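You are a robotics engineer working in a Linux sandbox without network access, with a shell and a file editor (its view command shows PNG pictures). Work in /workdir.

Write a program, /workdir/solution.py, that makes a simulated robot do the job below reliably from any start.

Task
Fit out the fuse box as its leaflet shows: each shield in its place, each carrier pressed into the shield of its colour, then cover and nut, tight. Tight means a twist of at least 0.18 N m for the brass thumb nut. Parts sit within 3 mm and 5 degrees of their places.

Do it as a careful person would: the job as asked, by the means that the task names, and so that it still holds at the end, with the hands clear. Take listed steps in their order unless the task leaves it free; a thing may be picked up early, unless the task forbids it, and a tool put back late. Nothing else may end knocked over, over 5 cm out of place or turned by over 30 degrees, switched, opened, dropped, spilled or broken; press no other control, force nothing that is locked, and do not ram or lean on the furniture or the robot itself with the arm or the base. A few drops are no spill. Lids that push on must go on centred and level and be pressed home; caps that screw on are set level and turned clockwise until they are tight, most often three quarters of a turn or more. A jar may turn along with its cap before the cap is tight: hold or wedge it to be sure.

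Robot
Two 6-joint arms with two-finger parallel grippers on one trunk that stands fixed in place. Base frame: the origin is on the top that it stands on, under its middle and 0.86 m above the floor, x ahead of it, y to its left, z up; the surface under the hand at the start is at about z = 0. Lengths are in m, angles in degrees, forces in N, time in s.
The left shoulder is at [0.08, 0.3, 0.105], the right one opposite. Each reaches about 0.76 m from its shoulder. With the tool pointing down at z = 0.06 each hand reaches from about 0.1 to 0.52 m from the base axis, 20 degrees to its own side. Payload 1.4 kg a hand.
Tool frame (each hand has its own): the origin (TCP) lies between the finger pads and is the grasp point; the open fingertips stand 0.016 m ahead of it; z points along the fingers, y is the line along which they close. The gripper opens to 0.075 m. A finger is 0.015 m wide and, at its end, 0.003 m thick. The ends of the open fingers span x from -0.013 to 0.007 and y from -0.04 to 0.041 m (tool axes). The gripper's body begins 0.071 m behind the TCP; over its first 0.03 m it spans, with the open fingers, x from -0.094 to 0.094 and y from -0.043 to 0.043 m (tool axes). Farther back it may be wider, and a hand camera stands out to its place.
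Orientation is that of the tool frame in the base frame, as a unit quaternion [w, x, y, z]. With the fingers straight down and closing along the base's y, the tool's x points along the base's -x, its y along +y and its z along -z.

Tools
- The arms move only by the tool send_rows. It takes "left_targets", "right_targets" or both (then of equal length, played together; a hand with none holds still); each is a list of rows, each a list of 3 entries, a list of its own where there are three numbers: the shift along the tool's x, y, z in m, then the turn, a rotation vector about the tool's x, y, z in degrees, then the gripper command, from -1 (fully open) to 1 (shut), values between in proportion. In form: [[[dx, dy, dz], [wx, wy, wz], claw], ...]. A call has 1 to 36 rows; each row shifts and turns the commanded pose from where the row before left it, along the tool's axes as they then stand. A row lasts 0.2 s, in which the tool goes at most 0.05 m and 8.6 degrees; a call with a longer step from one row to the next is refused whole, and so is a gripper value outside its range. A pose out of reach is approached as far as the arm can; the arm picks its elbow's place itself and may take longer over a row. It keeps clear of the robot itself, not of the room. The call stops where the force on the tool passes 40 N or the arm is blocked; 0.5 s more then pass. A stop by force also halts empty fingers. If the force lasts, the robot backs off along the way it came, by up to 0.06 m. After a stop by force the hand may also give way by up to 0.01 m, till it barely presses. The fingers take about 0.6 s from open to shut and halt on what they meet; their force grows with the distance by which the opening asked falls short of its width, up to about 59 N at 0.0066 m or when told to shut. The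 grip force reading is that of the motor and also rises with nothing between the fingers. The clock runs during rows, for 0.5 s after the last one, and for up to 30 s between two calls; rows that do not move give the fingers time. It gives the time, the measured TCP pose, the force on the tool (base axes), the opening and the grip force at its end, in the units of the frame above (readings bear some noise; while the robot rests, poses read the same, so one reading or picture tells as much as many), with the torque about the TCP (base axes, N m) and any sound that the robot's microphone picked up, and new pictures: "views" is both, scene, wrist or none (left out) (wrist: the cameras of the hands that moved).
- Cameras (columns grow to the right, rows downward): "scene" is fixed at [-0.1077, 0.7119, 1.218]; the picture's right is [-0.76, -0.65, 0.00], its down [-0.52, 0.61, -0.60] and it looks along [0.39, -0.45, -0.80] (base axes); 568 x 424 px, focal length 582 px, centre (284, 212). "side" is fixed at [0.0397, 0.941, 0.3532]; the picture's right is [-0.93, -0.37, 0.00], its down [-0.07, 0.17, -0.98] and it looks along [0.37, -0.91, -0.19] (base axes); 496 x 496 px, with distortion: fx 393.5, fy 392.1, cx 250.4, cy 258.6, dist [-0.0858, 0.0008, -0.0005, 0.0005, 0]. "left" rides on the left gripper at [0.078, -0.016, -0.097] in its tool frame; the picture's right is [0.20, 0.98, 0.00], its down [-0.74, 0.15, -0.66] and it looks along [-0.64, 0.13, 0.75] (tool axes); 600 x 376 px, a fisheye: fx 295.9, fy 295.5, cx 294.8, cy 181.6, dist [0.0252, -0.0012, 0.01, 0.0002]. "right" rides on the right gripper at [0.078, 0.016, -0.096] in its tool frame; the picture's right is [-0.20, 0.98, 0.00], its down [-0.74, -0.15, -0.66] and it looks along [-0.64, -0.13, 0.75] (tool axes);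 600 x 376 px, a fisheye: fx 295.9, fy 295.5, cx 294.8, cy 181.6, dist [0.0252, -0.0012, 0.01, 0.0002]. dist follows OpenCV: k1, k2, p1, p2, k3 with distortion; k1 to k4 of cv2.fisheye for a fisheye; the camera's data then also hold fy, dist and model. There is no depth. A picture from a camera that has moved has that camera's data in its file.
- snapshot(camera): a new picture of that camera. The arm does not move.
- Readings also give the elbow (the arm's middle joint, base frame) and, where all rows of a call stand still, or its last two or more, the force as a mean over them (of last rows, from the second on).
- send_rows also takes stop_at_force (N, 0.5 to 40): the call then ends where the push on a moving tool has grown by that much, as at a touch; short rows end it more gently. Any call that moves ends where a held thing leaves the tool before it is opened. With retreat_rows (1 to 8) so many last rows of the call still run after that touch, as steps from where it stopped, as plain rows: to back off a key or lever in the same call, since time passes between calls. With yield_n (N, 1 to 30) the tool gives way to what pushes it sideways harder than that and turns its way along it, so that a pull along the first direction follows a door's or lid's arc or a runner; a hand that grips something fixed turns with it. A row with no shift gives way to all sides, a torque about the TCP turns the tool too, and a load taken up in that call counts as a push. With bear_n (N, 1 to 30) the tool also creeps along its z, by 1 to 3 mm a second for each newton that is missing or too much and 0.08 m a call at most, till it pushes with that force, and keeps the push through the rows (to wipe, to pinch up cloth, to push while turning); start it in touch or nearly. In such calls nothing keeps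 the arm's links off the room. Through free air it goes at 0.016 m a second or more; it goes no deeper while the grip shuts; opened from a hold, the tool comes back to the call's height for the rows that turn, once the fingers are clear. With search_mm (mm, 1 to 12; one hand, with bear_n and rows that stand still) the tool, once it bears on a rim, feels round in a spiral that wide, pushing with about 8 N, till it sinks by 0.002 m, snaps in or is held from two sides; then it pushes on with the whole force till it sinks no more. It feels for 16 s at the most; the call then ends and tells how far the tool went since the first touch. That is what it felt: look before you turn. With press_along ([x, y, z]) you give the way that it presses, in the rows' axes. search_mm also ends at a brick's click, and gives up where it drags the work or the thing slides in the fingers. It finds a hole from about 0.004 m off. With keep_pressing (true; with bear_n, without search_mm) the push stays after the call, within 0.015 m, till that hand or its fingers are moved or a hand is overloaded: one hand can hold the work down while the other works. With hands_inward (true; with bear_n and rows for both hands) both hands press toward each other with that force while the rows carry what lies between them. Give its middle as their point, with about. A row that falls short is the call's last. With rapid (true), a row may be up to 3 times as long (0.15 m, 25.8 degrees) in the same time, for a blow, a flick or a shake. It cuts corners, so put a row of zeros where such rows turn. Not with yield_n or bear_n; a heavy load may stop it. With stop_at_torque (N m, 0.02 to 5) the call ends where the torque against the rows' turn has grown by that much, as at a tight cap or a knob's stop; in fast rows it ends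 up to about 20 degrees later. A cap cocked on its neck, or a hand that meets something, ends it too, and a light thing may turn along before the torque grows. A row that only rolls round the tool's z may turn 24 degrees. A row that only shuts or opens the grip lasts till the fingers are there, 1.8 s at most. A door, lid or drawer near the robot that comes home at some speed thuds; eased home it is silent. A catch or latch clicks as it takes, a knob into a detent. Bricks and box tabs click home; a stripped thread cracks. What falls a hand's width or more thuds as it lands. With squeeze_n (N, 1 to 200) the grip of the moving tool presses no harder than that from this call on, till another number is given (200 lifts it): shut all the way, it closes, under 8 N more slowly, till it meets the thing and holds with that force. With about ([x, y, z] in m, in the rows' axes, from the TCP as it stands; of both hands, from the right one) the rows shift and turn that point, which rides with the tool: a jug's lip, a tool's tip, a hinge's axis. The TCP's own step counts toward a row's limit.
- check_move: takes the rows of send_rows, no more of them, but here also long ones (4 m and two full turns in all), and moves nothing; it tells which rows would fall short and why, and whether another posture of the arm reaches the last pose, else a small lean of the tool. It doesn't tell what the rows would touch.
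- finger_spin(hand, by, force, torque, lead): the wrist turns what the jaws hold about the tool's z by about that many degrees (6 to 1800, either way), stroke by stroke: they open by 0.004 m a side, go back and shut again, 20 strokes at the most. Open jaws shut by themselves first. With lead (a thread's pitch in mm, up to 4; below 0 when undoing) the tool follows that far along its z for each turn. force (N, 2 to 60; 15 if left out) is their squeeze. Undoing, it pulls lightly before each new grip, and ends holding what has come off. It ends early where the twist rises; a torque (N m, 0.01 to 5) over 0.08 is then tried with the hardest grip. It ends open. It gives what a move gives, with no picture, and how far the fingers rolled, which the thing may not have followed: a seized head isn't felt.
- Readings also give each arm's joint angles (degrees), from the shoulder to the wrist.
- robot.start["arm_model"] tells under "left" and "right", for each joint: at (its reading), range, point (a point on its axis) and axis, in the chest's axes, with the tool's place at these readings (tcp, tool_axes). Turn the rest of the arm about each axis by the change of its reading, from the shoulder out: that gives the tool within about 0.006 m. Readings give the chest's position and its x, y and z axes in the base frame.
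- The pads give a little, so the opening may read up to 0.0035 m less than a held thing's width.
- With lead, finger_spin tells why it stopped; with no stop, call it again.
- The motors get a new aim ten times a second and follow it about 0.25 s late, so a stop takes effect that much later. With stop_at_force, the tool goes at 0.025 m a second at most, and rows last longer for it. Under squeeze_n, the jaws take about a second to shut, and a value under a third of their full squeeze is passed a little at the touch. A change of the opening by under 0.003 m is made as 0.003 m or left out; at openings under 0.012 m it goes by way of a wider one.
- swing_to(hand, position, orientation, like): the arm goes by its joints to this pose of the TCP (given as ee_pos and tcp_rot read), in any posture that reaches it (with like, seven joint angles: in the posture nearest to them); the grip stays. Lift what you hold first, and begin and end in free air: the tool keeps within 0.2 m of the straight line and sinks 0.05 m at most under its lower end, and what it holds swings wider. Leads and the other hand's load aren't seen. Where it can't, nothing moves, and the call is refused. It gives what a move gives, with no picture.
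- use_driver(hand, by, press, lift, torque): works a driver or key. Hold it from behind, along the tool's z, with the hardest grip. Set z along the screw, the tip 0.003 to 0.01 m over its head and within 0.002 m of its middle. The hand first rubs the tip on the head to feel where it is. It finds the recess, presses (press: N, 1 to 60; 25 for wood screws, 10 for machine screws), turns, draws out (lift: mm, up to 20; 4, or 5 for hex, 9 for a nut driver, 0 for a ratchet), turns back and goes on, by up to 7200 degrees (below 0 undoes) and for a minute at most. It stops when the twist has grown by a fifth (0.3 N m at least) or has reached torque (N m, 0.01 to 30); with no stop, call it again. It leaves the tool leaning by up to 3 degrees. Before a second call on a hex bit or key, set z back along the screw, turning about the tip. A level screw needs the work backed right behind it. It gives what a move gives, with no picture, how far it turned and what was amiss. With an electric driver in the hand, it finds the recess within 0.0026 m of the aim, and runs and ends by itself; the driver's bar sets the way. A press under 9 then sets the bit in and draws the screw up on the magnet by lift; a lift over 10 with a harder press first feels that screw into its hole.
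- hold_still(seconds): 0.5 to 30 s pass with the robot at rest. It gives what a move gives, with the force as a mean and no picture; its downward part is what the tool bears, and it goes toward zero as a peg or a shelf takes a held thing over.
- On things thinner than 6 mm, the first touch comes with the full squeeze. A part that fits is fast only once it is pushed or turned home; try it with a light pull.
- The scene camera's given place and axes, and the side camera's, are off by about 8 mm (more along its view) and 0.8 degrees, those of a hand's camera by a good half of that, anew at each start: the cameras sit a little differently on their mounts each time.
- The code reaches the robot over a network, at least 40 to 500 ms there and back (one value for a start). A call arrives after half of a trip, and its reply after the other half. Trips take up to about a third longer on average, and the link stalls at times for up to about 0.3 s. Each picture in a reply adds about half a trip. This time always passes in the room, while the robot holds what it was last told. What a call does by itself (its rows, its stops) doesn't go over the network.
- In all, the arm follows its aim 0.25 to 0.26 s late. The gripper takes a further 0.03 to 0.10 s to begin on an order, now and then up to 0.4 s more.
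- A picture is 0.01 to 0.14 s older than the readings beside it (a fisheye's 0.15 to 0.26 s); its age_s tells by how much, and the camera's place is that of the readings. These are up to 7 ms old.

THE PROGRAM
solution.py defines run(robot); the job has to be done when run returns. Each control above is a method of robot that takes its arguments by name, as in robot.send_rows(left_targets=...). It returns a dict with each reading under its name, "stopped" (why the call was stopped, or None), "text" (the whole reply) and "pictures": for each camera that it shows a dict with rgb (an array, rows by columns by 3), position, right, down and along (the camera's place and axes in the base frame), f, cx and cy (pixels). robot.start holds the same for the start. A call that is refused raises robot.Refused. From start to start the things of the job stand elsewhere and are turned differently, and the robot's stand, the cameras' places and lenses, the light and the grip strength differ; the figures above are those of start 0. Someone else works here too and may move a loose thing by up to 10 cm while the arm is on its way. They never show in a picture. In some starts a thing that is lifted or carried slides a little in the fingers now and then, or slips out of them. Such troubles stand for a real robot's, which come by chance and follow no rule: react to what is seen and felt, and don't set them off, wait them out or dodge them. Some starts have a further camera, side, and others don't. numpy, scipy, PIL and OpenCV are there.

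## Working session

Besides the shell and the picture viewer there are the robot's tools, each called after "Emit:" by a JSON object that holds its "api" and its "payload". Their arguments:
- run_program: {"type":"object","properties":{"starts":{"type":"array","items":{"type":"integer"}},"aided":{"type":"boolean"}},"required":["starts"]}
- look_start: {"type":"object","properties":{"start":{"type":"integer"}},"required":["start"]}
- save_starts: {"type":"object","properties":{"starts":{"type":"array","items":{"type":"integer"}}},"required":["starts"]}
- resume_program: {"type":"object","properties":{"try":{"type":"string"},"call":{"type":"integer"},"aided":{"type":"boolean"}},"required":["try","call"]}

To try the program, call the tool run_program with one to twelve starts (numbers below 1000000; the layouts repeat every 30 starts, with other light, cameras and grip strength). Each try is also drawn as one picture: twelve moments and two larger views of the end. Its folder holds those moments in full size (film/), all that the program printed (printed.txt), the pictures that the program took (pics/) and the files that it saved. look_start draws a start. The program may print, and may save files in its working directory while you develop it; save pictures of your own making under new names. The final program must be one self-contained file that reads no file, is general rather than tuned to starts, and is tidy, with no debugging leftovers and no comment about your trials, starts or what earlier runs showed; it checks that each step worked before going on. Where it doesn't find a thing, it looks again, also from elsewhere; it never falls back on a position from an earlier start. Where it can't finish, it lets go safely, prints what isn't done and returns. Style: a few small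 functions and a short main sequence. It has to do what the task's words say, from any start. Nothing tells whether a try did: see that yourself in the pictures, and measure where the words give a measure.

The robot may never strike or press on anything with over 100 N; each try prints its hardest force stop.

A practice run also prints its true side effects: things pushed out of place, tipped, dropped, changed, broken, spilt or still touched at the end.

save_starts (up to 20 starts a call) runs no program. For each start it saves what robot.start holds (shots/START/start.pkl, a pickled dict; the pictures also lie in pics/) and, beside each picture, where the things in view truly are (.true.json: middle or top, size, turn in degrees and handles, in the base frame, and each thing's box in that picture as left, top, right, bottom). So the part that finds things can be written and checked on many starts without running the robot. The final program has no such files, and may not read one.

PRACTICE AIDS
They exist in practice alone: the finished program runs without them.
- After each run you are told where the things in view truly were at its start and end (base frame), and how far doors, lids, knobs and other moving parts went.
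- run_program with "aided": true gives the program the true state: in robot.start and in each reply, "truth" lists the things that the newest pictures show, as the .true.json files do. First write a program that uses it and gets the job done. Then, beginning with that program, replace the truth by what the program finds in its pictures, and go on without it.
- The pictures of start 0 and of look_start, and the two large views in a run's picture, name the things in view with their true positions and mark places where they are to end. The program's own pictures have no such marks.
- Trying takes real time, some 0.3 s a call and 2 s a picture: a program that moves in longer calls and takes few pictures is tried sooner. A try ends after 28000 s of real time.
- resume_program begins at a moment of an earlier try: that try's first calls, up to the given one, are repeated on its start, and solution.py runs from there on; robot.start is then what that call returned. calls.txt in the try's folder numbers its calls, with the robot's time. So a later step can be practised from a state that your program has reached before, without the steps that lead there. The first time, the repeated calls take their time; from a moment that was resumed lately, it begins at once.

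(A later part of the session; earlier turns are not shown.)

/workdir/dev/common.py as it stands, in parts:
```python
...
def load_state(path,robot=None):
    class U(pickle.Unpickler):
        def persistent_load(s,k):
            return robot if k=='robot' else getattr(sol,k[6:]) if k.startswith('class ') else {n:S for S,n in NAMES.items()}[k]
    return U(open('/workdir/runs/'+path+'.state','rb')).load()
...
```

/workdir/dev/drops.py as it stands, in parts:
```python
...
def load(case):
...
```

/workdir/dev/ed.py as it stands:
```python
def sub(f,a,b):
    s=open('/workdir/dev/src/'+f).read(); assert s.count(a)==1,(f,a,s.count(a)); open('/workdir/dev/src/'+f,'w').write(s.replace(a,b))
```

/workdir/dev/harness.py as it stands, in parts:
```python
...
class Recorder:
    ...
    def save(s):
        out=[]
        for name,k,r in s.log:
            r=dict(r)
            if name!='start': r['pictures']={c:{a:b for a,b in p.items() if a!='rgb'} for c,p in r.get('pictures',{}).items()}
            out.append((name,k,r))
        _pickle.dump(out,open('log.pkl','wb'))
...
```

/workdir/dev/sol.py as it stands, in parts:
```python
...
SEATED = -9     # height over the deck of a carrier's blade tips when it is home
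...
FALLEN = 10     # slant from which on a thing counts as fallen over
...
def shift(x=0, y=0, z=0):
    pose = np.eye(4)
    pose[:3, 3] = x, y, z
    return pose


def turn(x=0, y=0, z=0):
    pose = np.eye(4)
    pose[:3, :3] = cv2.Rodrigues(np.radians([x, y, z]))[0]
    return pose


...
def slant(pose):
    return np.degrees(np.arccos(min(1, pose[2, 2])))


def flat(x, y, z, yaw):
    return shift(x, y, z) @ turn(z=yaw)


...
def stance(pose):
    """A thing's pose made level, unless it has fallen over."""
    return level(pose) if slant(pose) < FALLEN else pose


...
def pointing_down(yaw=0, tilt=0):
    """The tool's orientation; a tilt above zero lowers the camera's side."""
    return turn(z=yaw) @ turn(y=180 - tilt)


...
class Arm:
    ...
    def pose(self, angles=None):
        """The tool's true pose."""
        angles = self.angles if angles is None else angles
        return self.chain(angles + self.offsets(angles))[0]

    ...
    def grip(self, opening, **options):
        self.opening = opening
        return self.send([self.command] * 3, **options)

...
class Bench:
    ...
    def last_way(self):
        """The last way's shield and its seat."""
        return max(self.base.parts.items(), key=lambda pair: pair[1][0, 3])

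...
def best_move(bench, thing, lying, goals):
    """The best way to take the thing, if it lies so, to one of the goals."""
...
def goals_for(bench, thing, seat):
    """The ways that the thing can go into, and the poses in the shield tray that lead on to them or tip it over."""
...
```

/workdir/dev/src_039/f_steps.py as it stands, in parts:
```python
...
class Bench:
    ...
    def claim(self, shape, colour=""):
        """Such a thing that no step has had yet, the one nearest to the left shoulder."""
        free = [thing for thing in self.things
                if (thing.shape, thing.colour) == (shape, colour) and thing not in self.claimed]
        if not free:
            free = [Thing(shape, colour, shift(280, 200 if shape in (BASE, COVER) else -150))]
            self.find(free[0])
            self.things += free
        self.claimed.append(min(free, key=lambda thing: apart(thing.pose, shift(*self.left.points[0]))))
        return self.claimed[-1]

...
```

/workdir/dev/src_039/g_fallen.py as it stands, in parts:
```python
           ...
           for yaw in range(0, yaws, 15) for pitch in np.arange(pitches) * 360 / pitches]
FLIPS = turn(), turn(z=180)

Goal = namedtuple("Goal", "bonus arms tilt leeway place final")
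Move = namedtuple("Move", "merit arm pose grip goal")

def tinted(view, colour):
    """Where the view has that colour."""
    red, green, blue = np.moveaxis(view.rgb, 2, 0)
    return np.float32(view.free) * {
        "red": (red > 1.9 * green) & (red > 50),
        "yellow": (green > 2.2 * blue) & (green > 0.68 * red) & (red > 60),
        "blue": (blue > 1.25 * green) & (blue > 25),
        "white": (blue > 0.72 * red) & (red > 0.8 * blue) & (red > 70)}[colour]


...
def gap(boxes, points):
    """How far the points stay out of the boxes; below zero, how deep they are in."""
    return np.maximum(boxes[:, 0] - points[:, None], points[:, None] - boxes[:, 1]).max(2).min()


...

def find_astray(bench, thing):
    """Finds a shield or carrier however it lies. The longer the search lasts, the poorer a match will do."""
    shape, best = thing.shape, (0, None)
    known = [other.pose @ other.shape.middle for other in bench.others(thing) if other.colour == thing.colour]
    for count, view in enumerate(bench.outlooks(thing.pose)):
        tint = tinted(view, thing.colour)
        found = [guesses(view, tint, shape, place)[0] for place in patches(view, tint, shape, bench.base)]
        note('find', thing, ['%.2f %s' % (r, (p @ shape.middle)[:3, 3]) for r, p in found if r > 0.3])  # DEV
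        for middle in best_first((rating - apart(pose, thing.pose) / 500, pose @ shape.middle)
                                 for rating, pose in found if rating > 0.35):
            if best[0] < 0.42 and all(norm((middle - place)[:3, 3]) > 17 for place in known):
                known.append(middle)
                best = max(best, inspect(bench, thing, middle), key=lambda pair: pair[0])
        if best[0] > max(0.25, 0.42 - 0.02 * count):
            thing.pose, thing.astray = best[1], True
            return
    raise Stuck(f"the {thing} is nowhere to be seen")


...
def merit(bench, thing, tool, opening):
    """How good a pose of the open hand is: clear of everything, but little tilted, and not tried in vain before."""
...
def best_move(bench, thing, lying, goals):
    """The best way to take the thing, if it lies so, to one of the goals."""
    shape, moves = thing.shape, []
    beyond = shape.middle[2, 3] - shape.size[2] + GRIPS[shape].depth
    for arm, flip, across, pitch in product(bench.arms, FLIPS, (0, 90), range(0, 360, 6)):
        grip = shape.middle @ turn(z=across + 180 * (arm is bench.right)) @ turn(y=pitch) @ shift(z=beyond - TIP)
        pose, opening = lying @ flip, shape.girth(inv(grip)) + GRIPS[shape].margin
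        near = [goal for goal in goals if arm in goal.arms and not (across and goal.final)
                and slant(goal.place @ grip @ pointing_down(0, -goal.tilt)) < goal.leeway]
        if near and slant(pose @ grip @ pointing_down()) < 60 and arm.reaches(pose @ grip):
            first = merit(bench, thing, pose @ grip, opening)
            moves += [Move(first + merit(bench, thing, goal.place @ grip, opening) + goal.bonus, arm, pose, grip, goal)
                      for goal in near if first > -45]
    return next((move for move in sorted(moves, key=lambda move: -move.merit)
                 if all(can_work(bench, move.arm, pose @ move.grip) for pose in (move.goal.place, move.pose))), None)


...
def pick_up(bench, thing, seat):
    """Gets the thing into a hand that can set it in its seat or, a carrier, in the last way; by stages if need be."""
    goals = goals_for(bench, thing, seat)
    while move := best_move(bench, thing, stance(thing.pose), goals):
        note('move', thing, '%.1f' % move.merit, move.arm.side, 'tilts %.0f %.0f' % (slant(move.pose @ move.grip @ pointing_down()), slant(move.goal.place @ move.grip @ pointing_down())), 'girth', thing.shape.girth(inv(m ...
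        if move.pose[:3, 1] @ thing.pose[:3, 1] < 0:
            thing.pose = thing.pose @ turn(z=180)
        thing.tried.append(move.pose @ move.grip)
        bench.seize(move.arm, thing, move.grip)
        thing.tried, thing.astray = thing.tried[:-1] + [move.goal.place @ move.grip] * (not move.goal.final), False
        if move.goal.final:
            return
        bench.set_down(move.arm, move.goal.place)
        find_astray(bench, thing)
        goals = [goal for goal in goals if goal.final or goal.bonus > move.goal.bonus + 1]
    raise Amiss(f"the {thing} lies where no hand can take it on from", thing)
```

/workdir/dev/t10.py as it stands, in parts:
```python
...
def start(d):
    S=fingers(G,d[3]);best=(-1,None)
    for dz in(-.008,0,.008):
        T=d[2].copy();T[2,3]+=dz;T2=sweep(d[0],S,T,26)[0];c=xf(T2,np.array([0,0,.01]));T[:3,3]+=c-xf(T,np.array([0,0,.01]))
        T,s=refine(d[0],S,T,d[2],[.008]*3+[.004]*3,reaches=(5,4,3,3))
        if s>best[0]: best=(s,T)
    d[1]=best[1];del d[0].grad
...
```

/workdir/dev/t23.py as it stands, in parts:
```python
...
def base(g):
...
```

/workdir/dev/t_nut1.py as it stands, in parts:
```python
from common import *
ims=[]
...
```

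View /workdir/dev/before_cover.png

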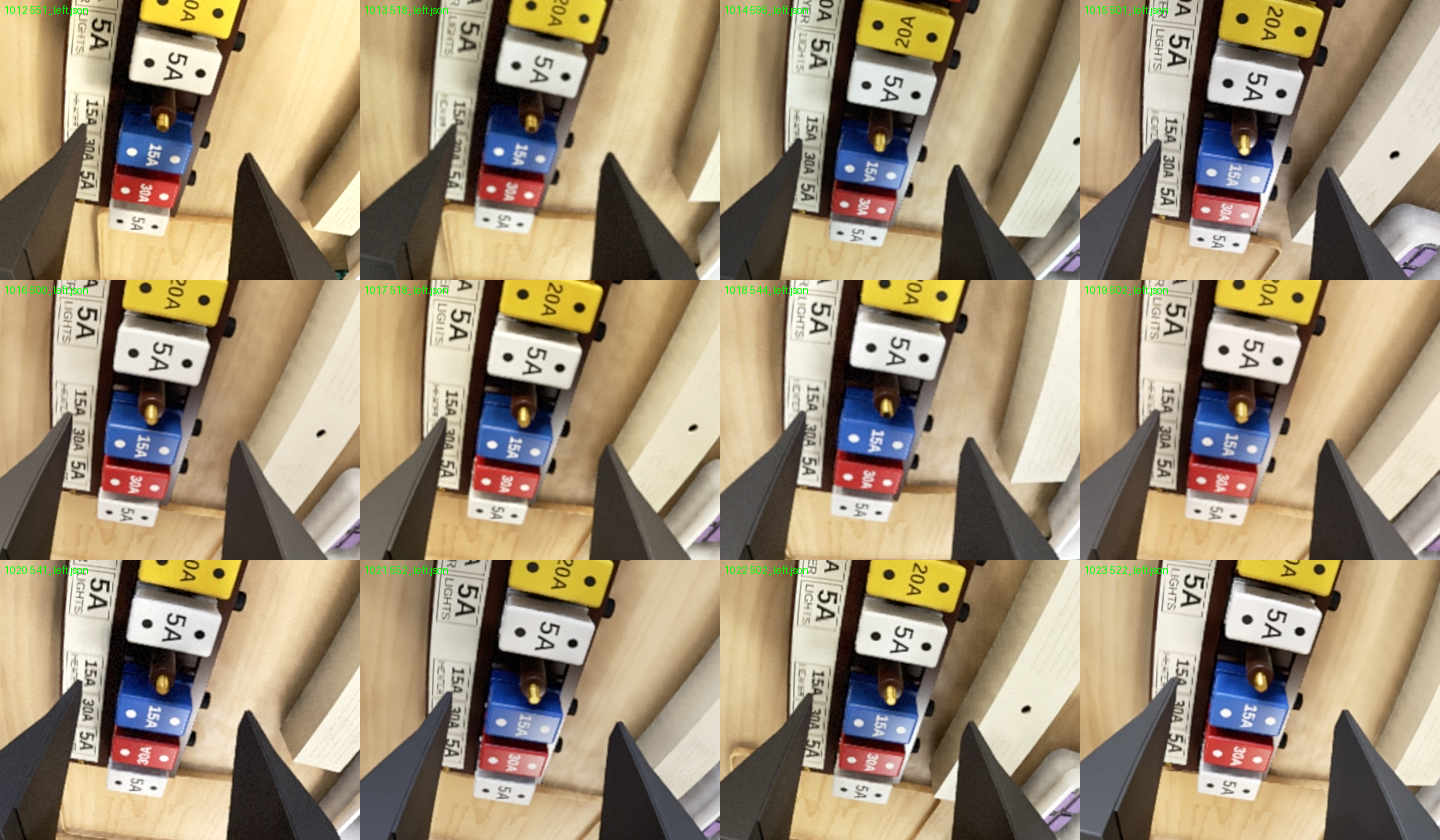

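```bash
cd /workdir; grep -nE "pushed|pressed|PLACED .*carrier|move .*carrier" runs/038_start1003/notes.txt | cut -c1-170; python - <<'E'
import pickle,json
s=pickle.load(open('/workdir/shots/0/start.pkl','rb'))
for side in ('left','right'): print(side,s['arm_model'][side]['range'])
import glob
f=glob.glob('/workdir/shots/0/pics/*scene*.true.json')[0]
for t in json.load(open(f)) if isinstance(json.load(open(f)),list) else json.load(open(f)).get('things',[]):
    if 'carrier' in t['name'] or 'shield' in t['name']: print(t); break
print(open(f).read()[:1500])
E
ls start0 start0/pics
```

```text
268:[309]    pushed [  1.5   1.6 -12.8   0.7   0.    0.1] [-1.1 -1.1 15.8] True
269:[312] PLACED white carrier [-0.  0. -9.  0.  0.  0.]
314:[357]    pushed [ 0.5  0.2 -9.1  0.2  0.2 -0.1] [ 0.1 -1.9 16.6] True
315:[360] PLACED yellow carrier [ 0.  0. -9.  0. -0.  0.]
425:[455]    pushed [-0.2 -0.4 -8.4  0.3  0.5 -0.6] [-0.6 -1.9 14.6] True
426:[458] PLACED red carrier [ 0.  0. -9. -0.  0.  0.]
440:[477] move red carrier 9.9 right tilts 12 12 girth 44.0 to [219.3  98.5  29.6] slant 0 final
498:[531]    pushed [ 0.5 -0.1 -8.5  0.6 -0.   1. ] [ 0.8 -2.6 14.5] True
499:[534] PLACED red carrier [ 0.  0. -9. -0.  0. -0.]
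557:[589]    pushed [ 0.1  0.3 -8.6  0.9 -0.3  0.1] [ 0.2 -3.1 16.8] True
558:[592] PLACED blue carrier [ 0.  0. -9. -0. -0.  0.]
590:[626]    pushed [ 0.3  0.8 -9.1  1.  -0.4  0.1] [-1.1 -0.4  7.6] False
594:[633]    pressed [ -2.7   2.7 -10.    1.4   0.3   0.3] [-0.7 -2.7 11.6] True
595:[636] PLACED white carrier [ 0.  0. -9.  0.  0.  0.]
left [[-148.0, 173.0], [-88.0, 118.0], [0.0, 0.0], [2.0, 175.0], [-88.0, 88.0], [2.0, 178.0], [-118.0, 118.0]]
right [[-148.0, 173.0], [-88.0, 118.0], [0.0, 0.0], [2.0, 175.0], [-88.0, 88.0], [2.0, 178.0], [-118.0, 118.0]]
{'name': 'red fuse shield', 'centre': [0.28, -0.063, 0.01], 'size': [0.026, 0.046, 0.012], 'yaw': -90.0, 'tilt': 0, 'foot_top_z': [0.004, 0.016], 'box': [357, 220, 377, 238]}
{"time_s": 0.0, "things": [{"name": "fuse box base", "centre": [0.234, 0.183, 0.044], "size": [0.25, 0.115, 0.088], "yaw": -91.0, "tilt": 0, "foot_top_z": [0.0, 0.088], "box": [268, 255, 373, 359]}, {"name": "red fuse shield", "centre": [0.28, -0.063, 0.01], "size": [0.026, 0.046, 0.012], "yaw": -90.0, "tilt": 0, "foot_top_z": [0.004, 0.016], "box": [357, 220, 377, 238]}, {"name": "yellow fuse shield", "centre": [0.208, -0.008, 0.01], "size": [0.026, 0.046, 0.012], "yaw": -90.0, "tilt": 0, "foot_top_z": [0.004, 0.016], "box": [367, 249, 388, 268]}, {"name": "white fuse shield", "centre": [0.352, -0.063, 0.01], "size": [0.026, 0.046, 0.012], "yaw": -90.0, "tilt": 0, "foot_top_z": [0.004, 0.016], "box": [334, 206, 354, 223]}, {"name": "blue fuse shield", "centre": [0.352, -0.008, 0.01], "size": [0.026, 0.046, 0.012], "yaw": -90.0, "tilt": 0, "foot_top_z": [0.004, 0.016], "box": [321, 219, 342, 236]}, {"name": "red fuse shield", "centre": [0.208, -0.063, 0.01], "size": [0.026, 0.046, 0.012], "yaw": -90.0, "tilt": 0, "foot_top_z": [0.004, 0.016], "box":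 [380, 236, 401, 254]}, {"name": "white fuse shield", "centre": [0.28, -0.008, 0.01], "size": [0.026, 0.046, 0.012], "yaw": -90.0, "tilt": 0, "foot_top_z": [0.004, 0.016], "box": [344, 234, 364, 252]}, {"name": "fuse box cover", "centre": [0.416, 0.22, 0.023], "size": [0.229, 0.059, 0.045], "yaw": -96.0, "tilt": 0, "foot_top_z": [0.0, 0.045], "box": [207, 246, 295, 310]}, {"name": "red fuse carrier", "centre": [0.315, -0.167, 0.029
start0:
pics

start0/pics:
000_left.json
000_left.png
000_right.json
000_right.png
000_scene.json
000_scene.png
000_side.json
000_side.png
```

```bash
cd /workdir; python - <<'E'
import glob,json,os,numpy as np
for s in (1014,):
    fs=sorted(glob.glob(f'runs/039_start{s}/pics/*.json'),key=lambda f:int(os.path.basename(f).split('_')[0]))
    for f in fs:
        n=int(os.path.basename(f).split('_')[0]); j=json.load(open(f))
        if 'right' in f and n<480: print(os.path.basename(f),np.round(j['position'],3),np.round(j['right'],2))
E
```

```text
000_right.json [ 0.31  -0.202  0.226] [0.21 0.98 0.01]
020_right.json [ 0.292 -0.189  0.225] [0.2  0.98 0.  ]
022_right.json [ 0.342 -0.081  0.22 ] [ 1.   -0.02 -0.  ]
025_right.json [ 0.197 -0.083  0.221] [ 0.95  0.31 -0.  ]
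027_right.json [ 0.096 -0.186  0.221] [0.03 1.   0.  ]
030_right.json [ 0.273 -0.276  0.209] [-0.98  0.21  0.01]
032_right.json [ 0.282 -0.192  0.197] [-0.98  0.19  0.05]
035_right.json [ 0.232 -0.056  0.19 ] [-0.96  0.27  0.08]
037_right.json [ 0.178 -0.04   0.201] [-0.56  0.83  0.06]
040_right.json [ 0.19  -0.198  0.225] [ 0.03  1.   -0.  ]
216_right.json [ 0.307 -0.064  0.22 ] [0.1  0.99 0.1 ]
219_right.json [ 0.296 -0.034  0.217] [0.27 0.96 0.02]
221_right.json [0.394 0.056 0.219] [1.   0.07 0.03]
223_right.json [ 0.338 -0.157  0.211] [-0.8   0.6  -0.04]
269_right.json [ 0.234 -0.335  0.156] [-0.94  0.34  0.06]
272_right.json [ 0.24  -0.332  0.142] [-0.94  0.33  0.06]
281_right.json [ 0.29  -0.002  0.175] [-0.97  0.23  0.07]
284_right.json [ 0.289 -0.002  0.17 ] [-0.97  0.24  0.07]
319_right.json [ 0.208 -0.142  0.23 ] [ 0.1  1.  -0. ]
321_right.json [ 0.273 -0.274  0.212] [-0.96  0.28 -0.01]
324_right.json [ 0.33  -0.215  0.217] [0.27 0.96 0.01]
326_right.json [ 0.405 -0.127  0.22 ] [1.   0.07 0.03]
328_right.json [ 0.361 -0.156  0.219] [0.78 0.62 0.02]
330_right.json [ 0.201 -0.189  0.227] [ 0.11  0.99 -0.  ]
333_right.json [ 0.36  -0.082  0.224] [ 0.99 -0.1   0.04]
335_right.json [ 0.212 -0.082  0.224] [0.97 0.24 0.04]
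337_right.json [ 0.284 -0.188  0.2  ] [-0.96  0.28  0.03]
339_right.json [ 0.3   -0.182  0.226] [0.28 0.96 0.01]
341_right.json [ 0.332 -0.215  0.219] [0.28 0.96 0.  ]
343_right.json [ 0.404 -0.137  0.22 ] [1.   0.07 0.03]
345_right.json [ 0.361 -0.165  0.219] [0.78 0.62 0.02]
348_right.json [ 0.463 -0.133  0.157] [ 0.94 -0.31  0.11]
351_right.json [ 0.464 -0.134  0.143] [ 0.94 -0.32  0.12]
359_right.json [ 0.291 -0.002  0.178] [-0.97  0.23  0.07]
362_right.json [ 0.288 -0.002  0.173] [-0.97  0.24  0.07]
398_right.json [ 0.322 -0.284  0.155] [-0.94  0.33  0.06]
401_right.json [ 0.322 -0.284  0.144] [-0.95  0.32  0.05]
409_right.json [ 0.291 -0.002  0.178] [-0.97  0.23  0.07]
412_right.json [ 0.289 -0.003  0.171] [-0.97  0.24  0.06]
420_right.json [ 0.289 -0.003  0.182] [-0.97  0.23  0.08]
423_right.json [ 0.289 -0.004  0.171] [-0.97  0.24  0.07]
458_right.json [ 0.403 -0.29   0.155] [-0.94  0.33  0.05]
461_right.json [ 0.402 -0.287  0.144] [-0.94  0.34  0.05]
470_right.json [ 0.291 -0.001  0.179] [-0.97  0.23  0.07]
473_right.json [ 0.29  -0.004  0.172] [-0.97  0.24  0.07]
```

```bash
cd /workdir; python - <<'E'
import glob,json,os,numpy as np
from PIL import Image,ImageDraw
s=1020
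fs=sorted(glob.glob(f'runs/039_start{s}/pics/*_right.json'),key=lambda f:int(os.path.basename(f).split('_')[0]))
for f in fs:
    n=int(os.path.basename(f).split('_')[0]); j=json.load(open(f))
    if 340<n<440: print(os.path.basename(f),np.round(j['position'],3),np.round(j['right'],2),np.round(j['along'],2))
E
sed -n '/\[29[0-9]\]/,/\[392\]/p' runs/038_start1011/notes.txt | grep -vE "gap" | cut -c1-170 | head -90
```

```text
362_right.json [ 0.379 -0.27   0.165] [-0.98  0.22  0.04] [ 0.15  0.79 -0.59]
365_right.json [ 0.378 -0.269  0.154] [-0.98  0.21  0.05] [ 0.14  0.79 -0.6 ]
372_right.json [ 0.316 -0.164  0.232] [0.03 1.   0.01] [ 0.66 -0.01 -0.75]
375_right.json [ 0.282 -0.154  0.22 ] [0.21 0.98 0.01] [ 0.64 -0.13 -0.76]
377_right.json [ 0.372 -0.059  0.22 ] [ 0.99  0.14 -0.  ] [ 0.09 -0.64 -0.76]
379_right.json [ 0.313 -0.091  0.22 ] [0.74 0.67 0.01] [ 0.44 -0.48 -0.76]
381_right.json [ 0.296 -0.151  0.219] [0.22 0.98 0.01] [ 0.64 -0.14 -0.76]
383_right.json [ 0.387 -0.057  0.221] [0.99 0.14 0.  ] [ 0.09 -0.64 -0.76]
386_right.json [ 0.327 -0.09   0.22 ] [0.74 0.67 0.01] [ 0.44 -0.48 -0.76]
388_right.json [ 0.294 -0.188  0.227] [0.22 0.98 0.01] [ 0.64 -0.14 -0.76]
390_right.json [ 0.344 -0.081  0.222] [ 1.   -0.04 -0.  ] [-0.03 -0.65 -0.76]
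393_right.json [ 0.274 -0.276  0.208] [-0.98  0.22  0.02] [ 0.14  0.71 -0.69]
395_right.json [ 0.284 -0.191  0.197] [-0.98  0.2   0.06] [ 0.14  0.82 -0.56]
397_right.json [ 0.311 -0.15   0.219] [0.21 0.98 0.02] [ 0.64 -0.13 -0.75]
399_right.json [ 0.39  -0.056  0.218] [ 0.99  0.14 -0.  ] [ 0.09 -0.64 -0.76]
401_right.json [ 0.342 -0.087  0.22 ] [0.74 0.67 0.01] [ 0.44 -0.48 -0.76]
404_right.json [ 0.41  -0.066  0.164] [ 0.98 -0.2   0.04] [-0.13 -0.78 -0.61]
407_right.json [ 0.413 -0.07   0.154] [ 0.98 -0.22  0.04] [-0.15 -0.78 -0.61]
415_right.json [ 0.227 -0.009  0.192] [-0.97  0.24  0.06] [ 0.16  0.78 -0.6 ]
418_right.json [ 0.225 -0.01   0.179] [-0.97  0.24  0.06] [ 0.16  0.79 -0.59]
[292]    down [-0.3 -1.5  3.6 -0.1 -0.2 -0. ] [0.2 1.5 0.3] []
[296] take red carrier left tilt 0 [229.  104.5  27.6]
[299]     red carrier 0.55 52 [ 0.9  0.1 -1.  -0.4  0.8 -0.5]
[302]     red carrier 0.51 60 [ 0.2 -0.   1.2  0.8 -0.2  0.8]
[306]    width 42.9
[310]     held red carrier 0.58  [-1.3  0.  -0.3 -0.  -0.  -0. ]
[310]     red shield 0.72 46 [-0.2  0.3 -0.2  0.3  0.4  0.1]
[310]    rel [-2.5  1.  33.7 -0.3  0.3  0.1] TRUE [-2.   1.5 33.  -1.   0. ]
[313]     held red carrier 0.53  [ 0.  0.  0. -0. -0. -0.]
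[313]     red shield 0.38 30 [ 1.4 -0.   0.2  0.   0.1  0.5]
[313]    rel [-1.6  0.1 19.4 -0.2  0.2 -0.7] TRUE [ 0.1  0.9 19.  -1.   0. ]
[316]    down [ 0.8 -2.9  8.3 -0.2  0.2  0.1] [-0.8 -5.  23.4] []
[316] AMISS the red carrier is caught on an edge
[320]     held red carrier 0.56  [-0.1 -0.  -0.   0.   0.1 -0. ]
[320]     red shield 0.73 46 [-2.2 -0.  -0.2  0.  -0.2 -0.2]
[320]    rel [ 1.8 -1.7 30.8 -0.2  0.2  0.5] TRUE [ 2.4 -0.8 30.  -0.   1. ]
[323]     held red carrier 0.59  [ 0.2  0.1 -0.3 -0.  -0.  -0. ]
[323]     red shield 0.64 35 [-0.3  0.   0.1  0.   0.  -0. ]
[323]    rel [ 0.4 -0.2 20.3  0.1  0.   0.4] TRUE [ 0.1  0.9 20.  -0.   1. ]
[326]    down [ 0.9  0.7  4.6 -0.1 -0.3 -0. ] [-0.4 -0.9  3.2] []
[327] STOPPED left stopped in row 17 (left hand): the force on the tool changed by as much as was asked; the commanded  42.9 [-0.6 -3.3 17.4]
[327]    pushed [ 0.7 -0.9 -9.9  0.1  0.   0.2] [-0.6 -3.3 17.4] True
[330] PLACED red carrier [-0.  0. -9.  0.  0.  0.]
[330] take red carrier right tilt 12 [ 404.4 -170.     5. ]
[333]     red carrier 0.51 72 [ 0.1 -0.8 -1.1 -0.1 -0.2 -1.6]
[336]     red carrier 0.55 72 [-0.3 -0.6  0.4 -0.1 -0.1  0.5]
[340]    width 43.3
[344]     held red carrier 0.59  [-0.6  0.3  0.3 -0.1  0.1  0. ]
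[344]     white shield 0.67 62 [ 2.  -0.7  2.2  0.3  0.8 -0.5]
[344]    rel [-1.  -1.7 24.4 -0.  -0.3  0.9] TRUE [-1.3 -3.5 23.   1.   1. ]
[347]     held red carrier 0.59  [ 0.2  0.2  0.  -0.1 -0.1  0. ]
[347]     white shield 0.84 49 [ 0.6 -0.1  1.  -0.  -0.2 -0. ]
[347]    rel [ 0.8  0.2 18.6  0.1 -0.1  0.1] TRUE [ 0.3 -1.2 18.  -0.   1. ]
[350]    down [-1.7  0.4 10.3 -0.2  0.2 -0.1] [ 0.5  0.3 14.2] []
[350] AMISS the red carrier is caught on an edge
[354]     held red carrier 0.57  [-0.   0.2  0.1 -0.1  0.1  0. ]
[354]     white shield 0.81 62 [-0.2 -2.   0.6 -0.   0.   0.2]
[354]    rel [ 1.6 -0.  28.  -0.3 -0.4 -0. ] TRUE [ 1.4 -2.  28.  -0.   1. ]
[357]     held red carrier 0.58  [ 0.   0.2  0.  -0.1 -0.   0. ]
[357]     white shield 0.86 49 [ 0.3 -0.1 -0.1 -0.1 -0.   0. ]
[357]    rel [ 1.1 -0.3 18.5 -0.2 -0.2 -0.1] TRUE [ 1.4 -2.  18.  -0.   1. ]
[360]    down [-1.2  0.6  9.9  0.3  0.7 -0.1] [ 0.2  0.6 12.3] []
[360] AMISS the red carrier is caught on an edge
[364]     held red carrier 0.57  [-0.1  0.2 -0.1 -0.1 -0.1  0. ]
[364]     white shield 0.79 62 [ 0.   0.7  0.2  0.   0.  -0.1]
[364]    rel [ 3.2 -0.9 28.7 -0.  -0.7  0.2] TRUE [ 1.6 -3.  28.  -0.   1. ]
[367]     held red carrier 0.59  [-0.   0.2 -0.1 -0.1 -0.1  0. ]
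[367]     white shield 0.85 52 [ 0.2 -0.2 -0.3 -0.1 -0.  -0.2]
[367]    rel [-0.7 -1.  19.7 -0.  -0.3  0.2] TRUE [-1.5 -2.5 20.  -0.   1. ]
[370]    down [-1.5 -0.2 10.   0.3  0.5  0.1] [-0.1  0.5 12.6] []
[370] AMISS the red carrier is caught on an edge
[374]     held red carrier 0.56  [ 0.2  0.3  0.1 -0.1 -0.   0. ]
[374]     white shield 0.80 62 [-0.6  0.8  0.   0.  -0.1 -0.6]
[374]    rel [ 2.4 -1.7 29.2  0.  -0.5  0.9] TRUE [ 2.8 -3.8 29.  -0.   1. ]
[377]     held red carrier 0.57  [-0.3  0.2 -0.1 -0.1  0.   0. ]
[377]     white shield 0.86 52 [-0.2  0.1  0.1 -0.   0.1 -0.1]
[377]    rel [-0.7 -0.6 19.8  0.1 -0.   0.2] TRUE [ 0.5 -2.2 20.  -1.   0. ]
[380]    down [ 0.3 -0.5  3.7  0.   0.1 -0.1] [0.6 2.7 0.5] []
[384] take red carrier left tilt 0 [229.  104.5  27.6]
[387]     red carrier 0.38 60 [-0.2  0.7  0.9  0.2  0.5  1. ]
[390]     red carrier 0.54 60 [-0.2  0.1 -0.  -0.1  0.   0. ]
```

```bash
cd /workdir; python - <<'E'
from PIL import Image,ImageDraw
W=Image.new('RGB',(600*2,376*2))
for i,n in enumerate((365,377,399,404)):
    im=Image.open(f'runs/039_start1020/pics/{n}_right.png').convert('RGB'); ImageDraw.Draw(im).text((4,4),str(n),fill=(0,255,0)); W.paste(im,(600*(i%2),376*(i//2)))
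W.save('dev/slip1020.png')
E
grep -n "def " dev/replay.py dev/common.py | head -30; sed -n 1,60p dev/x_slip.py
```

```text
dev/replay.py:3:def load_log(run):
dev/replay.py:12:def with_rgb(r):
dev/replay.py:16:    def __init__(s,run): s.L=load_log(run);s.start=s.L[0][2];s.k=0
dev/replay.py:17:    def __getattr__(s,name):
dev/replay.py:18:        def call(**k):
dev/replay.py:25:def draw(view,items,z=2,g=0.7):
dev/replay.py:32:def sheet(ims,cols,out='/workdir/dev/t.png'):
dev/common.py:6:def true_things(L,upto=None):
dev/common.py:15:def survey_shots(run):
dev/common.py:24:def load_state(path,robot=None):
dev/common.py:26:        def persistent_load(s,k):
dev/common.py:29:def shots_of(run,b,first=29):

_send = Arm.send
PLAN = {}
def _slipping(arm, poses, **options):
    thing = arm.load
    plan = PLAN.get(thing)
    if not plan or plan[0] != arm.side or options:
        return _send(arm, poses, **options)
    k = plan[1]
    if k >= len(poses) - 1:
        plan[1] -= len(poses) - 1
        return _send(arm, poses, **options)
    del PLAN[thing]
    poses = (poses + [poses[-1]] * 2)[:min(k + 3, 36)]
    rows = arm.rows(poses)
    for row in rows[arm.side + '_targets'][min(k, 33):]: row[2] = -0.75 if thing.shape is not COVER else -1
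    arm.update(arm.robot.send_rows(**rows))
    arm.command = poses[-1]
    note('DROP', thing, arm.side, arm.pose()[:3, 3])
    arm.grip(0)
Arm.send = _slipping


def trial(bench, step, thing, *more, sides=('left',), chance=1):
    if RNG.random() < chance:
        PLAN[thing] = [RNG.choice(sides), int(RNG.integers(3, 24))]
    try:
        bench.persist(step, thing, *more)
        note('RESULT ok', thing, 'nodrop' * (thing in PLAN))
    except (Amiss, Stuck, REC.Refused) as trouble:
        note('RESULT failed', thing, trouble)
        raise
    finally:
        PLAN.clear()


def run(robot):
    global RNG
    RNG = np.random.default_rng(int(_os.getcwd().split('start')[-1]))
    bench = Bench(robot)
    try:
        bench.look_round()
        save_state('survey', bench)
        shields = []
        for colour, x in WAYS:
            shields.append(bench.claim(SHIELD, colour))
            trial(bench, fit_shield, shields[-1], x, chance=CHANCE[0])
        save_state('shields', bench)
        for way in (3, 2, 1, 5, 4, 6)[:COUNT]:
            trial(bench, fit_carrier, bench.claim(CARRIER, WAYS[way - 1][0]), shields[way - 1], sides=['left', 'right'] if way < 6 else ['right'], chance=CHANCE[1])
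            save_state('way%d' % way, bench)
        if COUNT == 6:
            trial(bench, fit_cover, bench.claim(COVER), chance=CHANCE[2])
            save_state('cover', bench)
            trial(bench, fit_nut, bench.claim(NUT), sides=['left', 'right'], chance=CHANCE[3])
    except (Amiss, Stuck, robot.Refused) as trouble:
        print('Stopped', trouble)
    bench.withdraw()
COUNT, CHANCE = 6, (0, 0, 0.5, 0.55)
```

View /workdir/dev/slip1020.png

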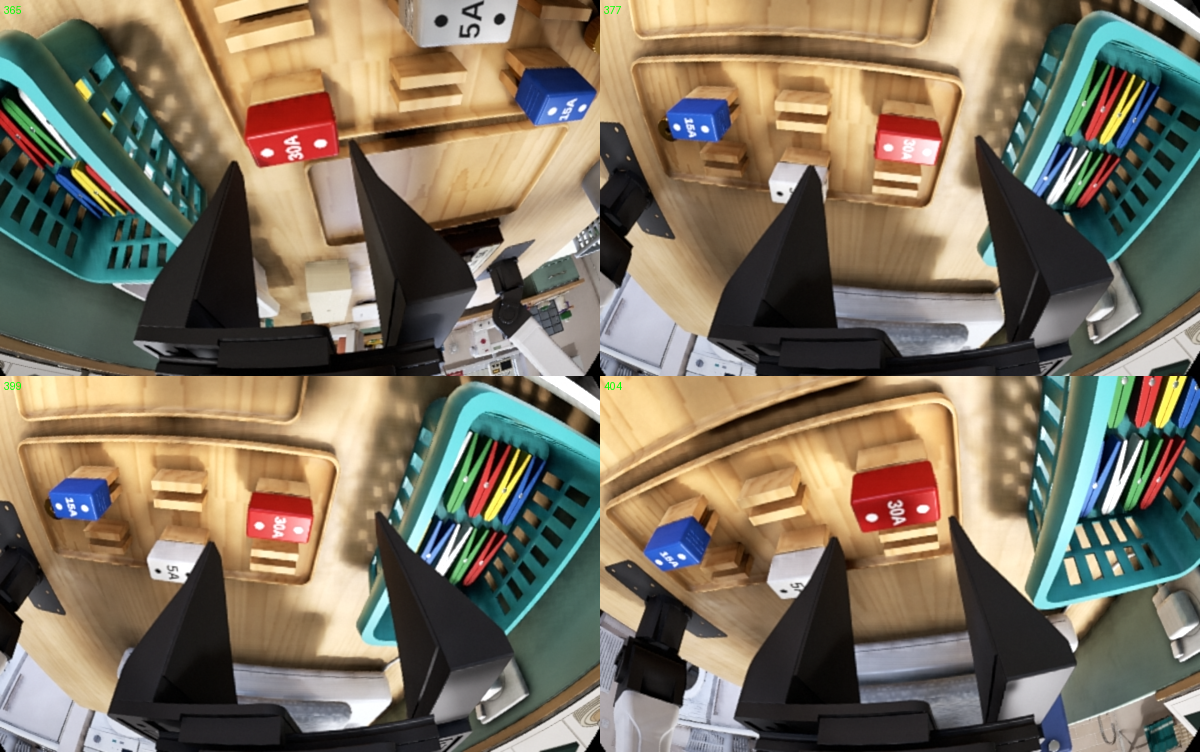

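```bash
cd /workdir/dev; cat ed.py; cat common.py; python - <<'E'
from ed import sub
sub('src/g_fallen.py','''            thing.pose, thing.astray = best[1], True
''','''            thing.pose, thing.astray = aligned(best[1], thing.pose), True
''')
sub('src/g_fallen.py','''def tinted(view, colour):''','''def aligned(pose, like):
    """The pose, or its twin half a turn round, whichever has its long axis the way that the other pose has."""
    return max((pose @ flip for flip in FLIPS), key=lambda twin: twin[:3, 1] @ like[:3, 1])


def tinted(view, colour):''')
sub('src/g_fallen.py','''        if move.pose[:3, 1] @ thing.pose[:3, 1] < 0:
            thing.pose = thing.pose @ turn(z=180)
''','''        thing.pose = aligned(thing.pose, move.pose)
''')
sub('src/g_fallen.py','''            first = merit(bench, thing, pose @ grip, opening)
''','''            reverses_print = shape is CARRIER and slant(lying) < 45 and flip is not FLIPS[0]
            first = merit(bench, thing, pose @ grip, opening) - PENALTY * reverses_print
''')
sub('src/f_steps.py','''shift(280, 200 if shape in (BASE, COVER) else -150))]''','''flat(280, 200 if shape in (BASE, COVER) else -150, 0, -90))]''')
E
diff -r src_039 src
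```

```text
def sub(f,a,b):
    s=open('/workdir/dev/src/'+f).read(); assert s.count(a)==1,(f,a,s.count(a)); open('/workdir/dev/src/'+f,'w').write(s.replace(a,b))
import sys,time,sol
from sol import *
from replay import *
NAMES={S:S.name for S in SHAPES}
np.set_printoptions(precision=1,suppress=True,linewidth=200)
def true_things(L,upto=None):
    d={}
    for _,_,r in L[:upto]:
        for x in r.get('truth',[]):
            for S,n in NAMES.items():
                if x['name'].split()[-1]==n:
                    T=flat(x['centre'][0]*1000,x['centre'][1]*1000,S.floors[0],x['yaw'])@shift(y=13.5*(S is BASE))
                    d.setdefault((x['name'],round(x['centre'][0],2),round(x['centre'][1],2)),Thing(S,x['name'].split()[0] if S in(SHIELD,CARRIER) else '',T))
    return list(d.values())
def survey_shots(run):
    R=Replay(run);arms=[Arm(R,'left'),Arm(R,'right')];out=[]
    for arm in arms:
        shots=[]
        for n,k,r in R.L[1:]:
            if arm.side in r['pictures'] and n=='send_rows' and len(shots)<7:
                r=arm.update(with_rgb(r));shots.append((r['pictures'][arm.side],arm.angles))
        arm.m0=arm.mount;arm.find_fingers(shots);out+=[(arm,s) for s in shots]
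    return R,arms,out
def load_state(path,robot=None):
    class U(pickle.Unpickler):
        def persistent_load(s,k):
            return robot if k=='robot' else getattr(sol,k[6:]) if k.startswith('class ') else {n:S for S,n in NAMES.items()}[k]
    return U(open('/workdir/runs/'+path+'.state','rb')).load()
def shots_of(run,b,first=29):
    """(call, arm, picture, reply) for each picture; the arm is updated to that call"""
    for i,(n,k,r) in enumerate(load_log(run)):
        for a in b.arms:
            if i>=first and a.side+'_ee_pos' in r:
                if a.side in r['pictures']:
                    a.angles=a.zero;a.update(r);yield i,a,with_rgb(r)['pictures'][a.side],rTraceback (most recent call last):
  File "<stdin>", line 2, in <module>
  File "/workdir/dev/ed.py", line 2, in sub
    s=open('/workdir/dev/src/'+f).read(); assert s.count(a)==1,(f,a,s.count(a)); open('/workdir/dev/src/'+f,'w').write(s.replace(a,b))
      ~~~~^^^^^^^^^^^^^^^^^^^^^^^
FileNotFoundError: [Errno 2] No such file or directory: '/workdir/dev/src/src/g_fallen.py'
```

```bash
cd /workdir/dev; python - <<'E'
from ed import sub
sub('g_fallen.py','''            thing.pose, thing.astray = best[1], True
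''','''            thing.pose, thing.astray = aligned(best[1], thing.pose), True
''')
sub('g_fallen.py','''def tinted(view, colour):''','''def aligned(pose, like):
    """The pose, or its twin half a turn round, whichever has its long axis the way that the other pose has."""
    return max((pose @ flip for flip in FLIPS), key=lambda twin: twin[:3, 1] @ like[:3, 1])


def tinted(view, colour):''')
sub('g_fallen.py','''        if move.pose[:3, 1] @ thing.pose[:3, 1] < 0:
            thing.pose = thing.pose @ turn(z=180)
''','''        thing.pose = aligned(thing.pose, move.pose)
''')
sub('g_fallen.py','''            first = merit(bench, thing, pose @ grip, opening)
''','''            reverses_print = shape is CARRIER and slant(lying) < 45 and flip is not FLIPS[0]
            first = merit(bench, thing, pose @ grip, opening) - PENALTY * reverses_print
''')
sub('f_steps.py','''shift(280, 200 if shape in (BASE, COVER) else -150))]''','''flat(280, 200 if shape in (BASE, COVER) else -150, 0, -90))]''')
E
diff -r src_039 src; cat src/*.py | grep -v '# DEV$' > sol.py; ls ../runs/03[58]*/shields.state | wc -l
cat > t72.py <<'E'
from common import *
import glob
for f in sorted(glob.glob('/workdir/runs/03[58]*/shields.state'))[::2]:
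    b=load_state(f[len('/workdir/runs/'):-6]); out=[]
    for t in [t for t in b.things if t.shape is CARRIER]:
        seat=next(s.pose for s in b.base.parts if s.colour==t.colour)
        ways=[g for g in goals_for(b,t,seat) if g.final]
        r=[]
        for p in (0,100):
            sol.PENALTY=p
            m=best_move(b,t,stance(t.pose),ways)
            r.append('none' if m is None else '%s%.1f/t%.0f'%('=' if m.pose[:3,1]@t.pose[:3,1]>0 else 'F',m.merit,slant(m.pose@m.grip@pointing_down())))
        out.append(' '.join(r))
    print(f.split('/')[-2][-4:],' | '.join(out),flush=True)
E
sed -i 's/^from common import \*/from common import *\nsol.PENALTY=0/' t72.py; time OMP_NUM_THREADS=1 timeout 400 python t72.py
```

```text
diff -r src_039/f_steps.py src/f_steps.py
71c71
<             free = [Thing(shape, colour, shift(280, 200 if shape in (BASE, COVER) else -150))]
---
>             free = [Thing(shape, colour, flat(280, 200 if shape in (BASE, COVER) else -150, 0, -90))]
diff -r src_039/g_fallen.py src/g_fallen.py
14a15,19
> def aligned(pose, like):
>     """The pose, or its twin half a turn round, whichever has its long axis the way that the other pose has."""
>     return max((pose @ flip for flip in FLIPS), key=lambda twin: twin[:3, 1] @ like[:3, 1])
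> 
> 
108c113
<             thing.pose, thing.astray = best[1], True
---
>             thing.pose, thing.astray = aligned(best[1], thing.pose), True
148c153,154
<             first = merit(bench, thing, pose @ grip, opening)
---
>             reverses_print = shape is CARRIER and slant(lying) < 45 and flip is not FLIPS[0]
>             first = merit(bench, thing, pose @ grip, opening) - PENALTY * reverses_print
182,183c188
<         if move.pose[:3, 1] @ thing.pose[:3, 1] < 0:
<             thing.pose = thing.pose @ turn(z=180)
---
>         thing.pose = aligned(thing.pose, move.pose)
15
t239 =9.8/t24 =9.8/t24 | =9.8/t24 =9.8/t24 | =-37.6/t24 =-37.6/t24 | none none | none none | =9.8/t24 =9.8/t24
t241 =9.9/t12 =9.9/t12 | =9.9/t12 =9.9/t12 | =9.9/t12 =9.9/t12 | F9.9/t12 =-21.5/t12 | F9.9/t12 =-16.8/t12 | F9.9/t12 =-12.2/t12
t243 =9.8/t24 =9.8/t24 | none none | =9.8/t24 =9.8/t24 | =-36.6/t24 =-36.6/t24 | =9.8/t24 =9.8/t24 | F9.8/t24 =-31.6/t24
t245 =9.9/t12 =9.9/t12 | F9.9/t12 =-8.5/t12 | =9.9/t12 =9.9/t12 | =9.9/t12 =9.9/t12 | F9.9/t12 =-11.0/t12 | F9.9/t12 =-13.3/t12
t247 =9.9/t12 =9.9/t12 | F9.9/t12 =-7.4/t12 | =9.9/t12 =9.9/t12 | =9.9/t12 =9.9/t12 | F9.9/t12 =-5.9/t12 | F9.9/t12 =-4.7/t12
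t249 =9.9/t12 =9.9/t12 | =9.9/t12 =9.9/t12 | =9.9/t12 =9.9/t12 | F9.9/t12 =-18.5/t12 | F9.9/t12 =-20.8/t12
1000 F9.9/t18 =-22.3/t18 | =-25.6/t18 =-25.6/t18 | =9.9/t18 =9.9/t18 | =9.9/t18 =9.9/t18 | =9.9/t18 =9.9/t18 | F9.9/t18 =-18.7/t18
1011 =9.9/t12 =9.9/t12 | =9.9/t12 =9.9/t12 | =9.9/t12 =9.9/t12 | F9.9/t12 =-23.8/t12 | F9.9/t12 =-18.6/t12 | F9.9/t12 =-13.3/t12
real	0m47.057s
user	0m46.820s
sys	0m0.060s
```

```bash
cd /workdir/dev; python - <<'E'
from ed import sub
sub('g_fallen.py','''            thing.pose, thing.astray = aligned(best[1], thing.pose), True
''','''            thing.pose = aligned(best[1], thing.pose)
            thing.astray = not is_racked(bench, thing)
''')
sub('g_fallen.py','''def find_astray(bench, thing):''','''def is_racked(bench, thing):
    """Whether it is a carrier that stands upright in the racks, from where it is taken in the usual way."""
    return (thing.shape is CARRIER and slant(thing.pose) < FALLEN
            and gap(bench.room[None, RACKS], thing.pose[None, :3, 3] + (0, 0, 5)) < 0)


def find_astray(bench, thing):''')
sub('g_fallen.py','PENALTY * reverses_print','3 * reverses_print')
sub('g_fallen.py','''FLIPS = turn(), turn(z=180)
''','''FLIPS = turn(), turn(z=180)
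RACKS = 2       # which of the room's boxes they are
''')
E
./build.sh; cat > t73.py <<'E'
from common import *
import glob
n=0
for f in sorted(glob.glob('/workdir/runs/03[458]*/shields.state')):
    b=load_state(f[len('/workdir/runs/'):-6]); out=[]
    cs=[t for t in b.things if t.shape is CARRIER]
    for t in cs:
        p=t.pose
        t.pose=aligned(p@turn(z=180)@turn(x=3),p); a=is_racked(b,t); same=t.pose[:3,1]@p[:3,1]>0.9
        t.pose=p@shift(z=8)@turn(y=90); fallen=is_racked(b,t)
        t.pose=b.last_way()[0].pose@shift(z=SEATED); inway=is_racked(b,t)
        t.pose=p
        assert a and same and not fallen and not inway,(f,t); n+=1
    assert not any(is_racked(b,t) for t in b.things if t.shape is not CARRIER)
print('ok',n)
E
OMP_NUM_THREADS=1 python t73.py; grep -h "inspect.*carrier" ../runs/03[3-8]*/notes.txt | awk '/tilt 0$/' | cut -c1-170 | head -20
```

```text
ok 159
[531] inspect yellow carrier [ 460.9 -285.5   37.7] -> 0.36 [ 458.9 -283.8   28.1] slant 1 TRUE [ 445. -289.   29.] tilt 0
[579] inspect yellow carrier [309.9  57.4  60.9] -> 0.31 [307.2  59.3  53.4] slant 7 TRUE [299.  51.  51.] tilt 0
[589] inspect yellow carrier [369.3  62.6   7.8] -> 0.00 [387.1  65.4  22.9] slant 50 TRUE [299.  51.  51.] tilt 0
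[599] inspect yellow carrier [338.3 118.6   8.7] -> 0.00 [335.8 135.4  25. ] slant 46 TRUE [299.  51.  51.] tilt 0
[611] inspect yellow carrier [284.9 208.2  62.9] -> 0.22 [275.1 192.8  67.1] slant 89 TRUE [299.  51.  51.] tilt 0
[617] inspect yellow carrier [307.3  10.1  15.2] -> 0.34 [307.   57.7  54.3] slant 6 TRUE [299.  51.  51.] tilt 0
[298] inspect yellow carrier [266.4 102.2  60.7] -> 0.50 [267.7  99.7  50.3] slant 1 TRUE [272.  94.  51.] tilt 0
[369] inspect red carrier [267.3 102.5  61.3] -> 0.40 [263.4 100.2  54.1] slant 2 TRUE [272.  94.  51.] tilt 0
[375] inspect red carrier [253.5  56.5   7.7] -> 0.45 [265.1 100.2  51.5] slant 2 TRUE [272.  94.  51.] tilt 0
[490] inspect red carrier [324.1 230.5  57.3] -> 0.18 [307.5 216.8  60.9] slant 78 TRUE [336. 107.  51.] tilt 0
[498] inspect red carrier [345.4 229.8  61.1] -> 0.21 [327.5 237.6  68.3] slant 122 TRUE [336. 107.  51.] tilt 0
[512] inspect red carrier [325.8 112.8  64.5] -> 0.46 [324.5 110.3  47.8] slant 0 TRUE [336. 107.  51.] tilt 0
[418] inspect white carrier [260.8 111.4  58.6] -> 0.67 [260.4 111.1  49.9] slant 1 TRUE [256. 116.  51.] tilt 0
[634] inspect red carrier [253.7  49.6  60.7] -> 0.43 [253.5  48.9  50.4] slant 1 TRUE [250.  52.  51.] tilt 0
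[337] inspect yellow carrier [234.3 101.7  62.4] -> 0.46 [234.3 100.4  51.9] slant 3 TRUE [237.  93.  51.] tilt 0
[510] inspect red carrier [ 337.9 -178.7   35.3] -> 0.39 [ 326.1 -173.6   29.4] slant 6 TRUE [ 329. -177.   29.] tilt 0
[516] inspect red carrier [ 442.9 -172.9   20.1] -> 0.19 [ 422.1 -161.6   15.7] slant 89 TRUE [ 409. -170.   29.] tilt 0
[258] inspect yellow carrier [ 448.7 -288.2   23. ] -> 0.39 [ 424.4 -285.6   26.7] slant 1 TRUE [ 424. -288.   29.] tilt 0
[355] inspect red carrier [202.5  98.5  61.9] -> 0.47 [202.2  97.9  51.2] slant 2 TRUE [205. 101.  51.] tilt 0
[413] inspect blue carrier [199.7  95.6  68. ] -> 0.47 [202.   96.7  51.4] slant 2 TRUE [206. 101.  51.] tilt 0
```

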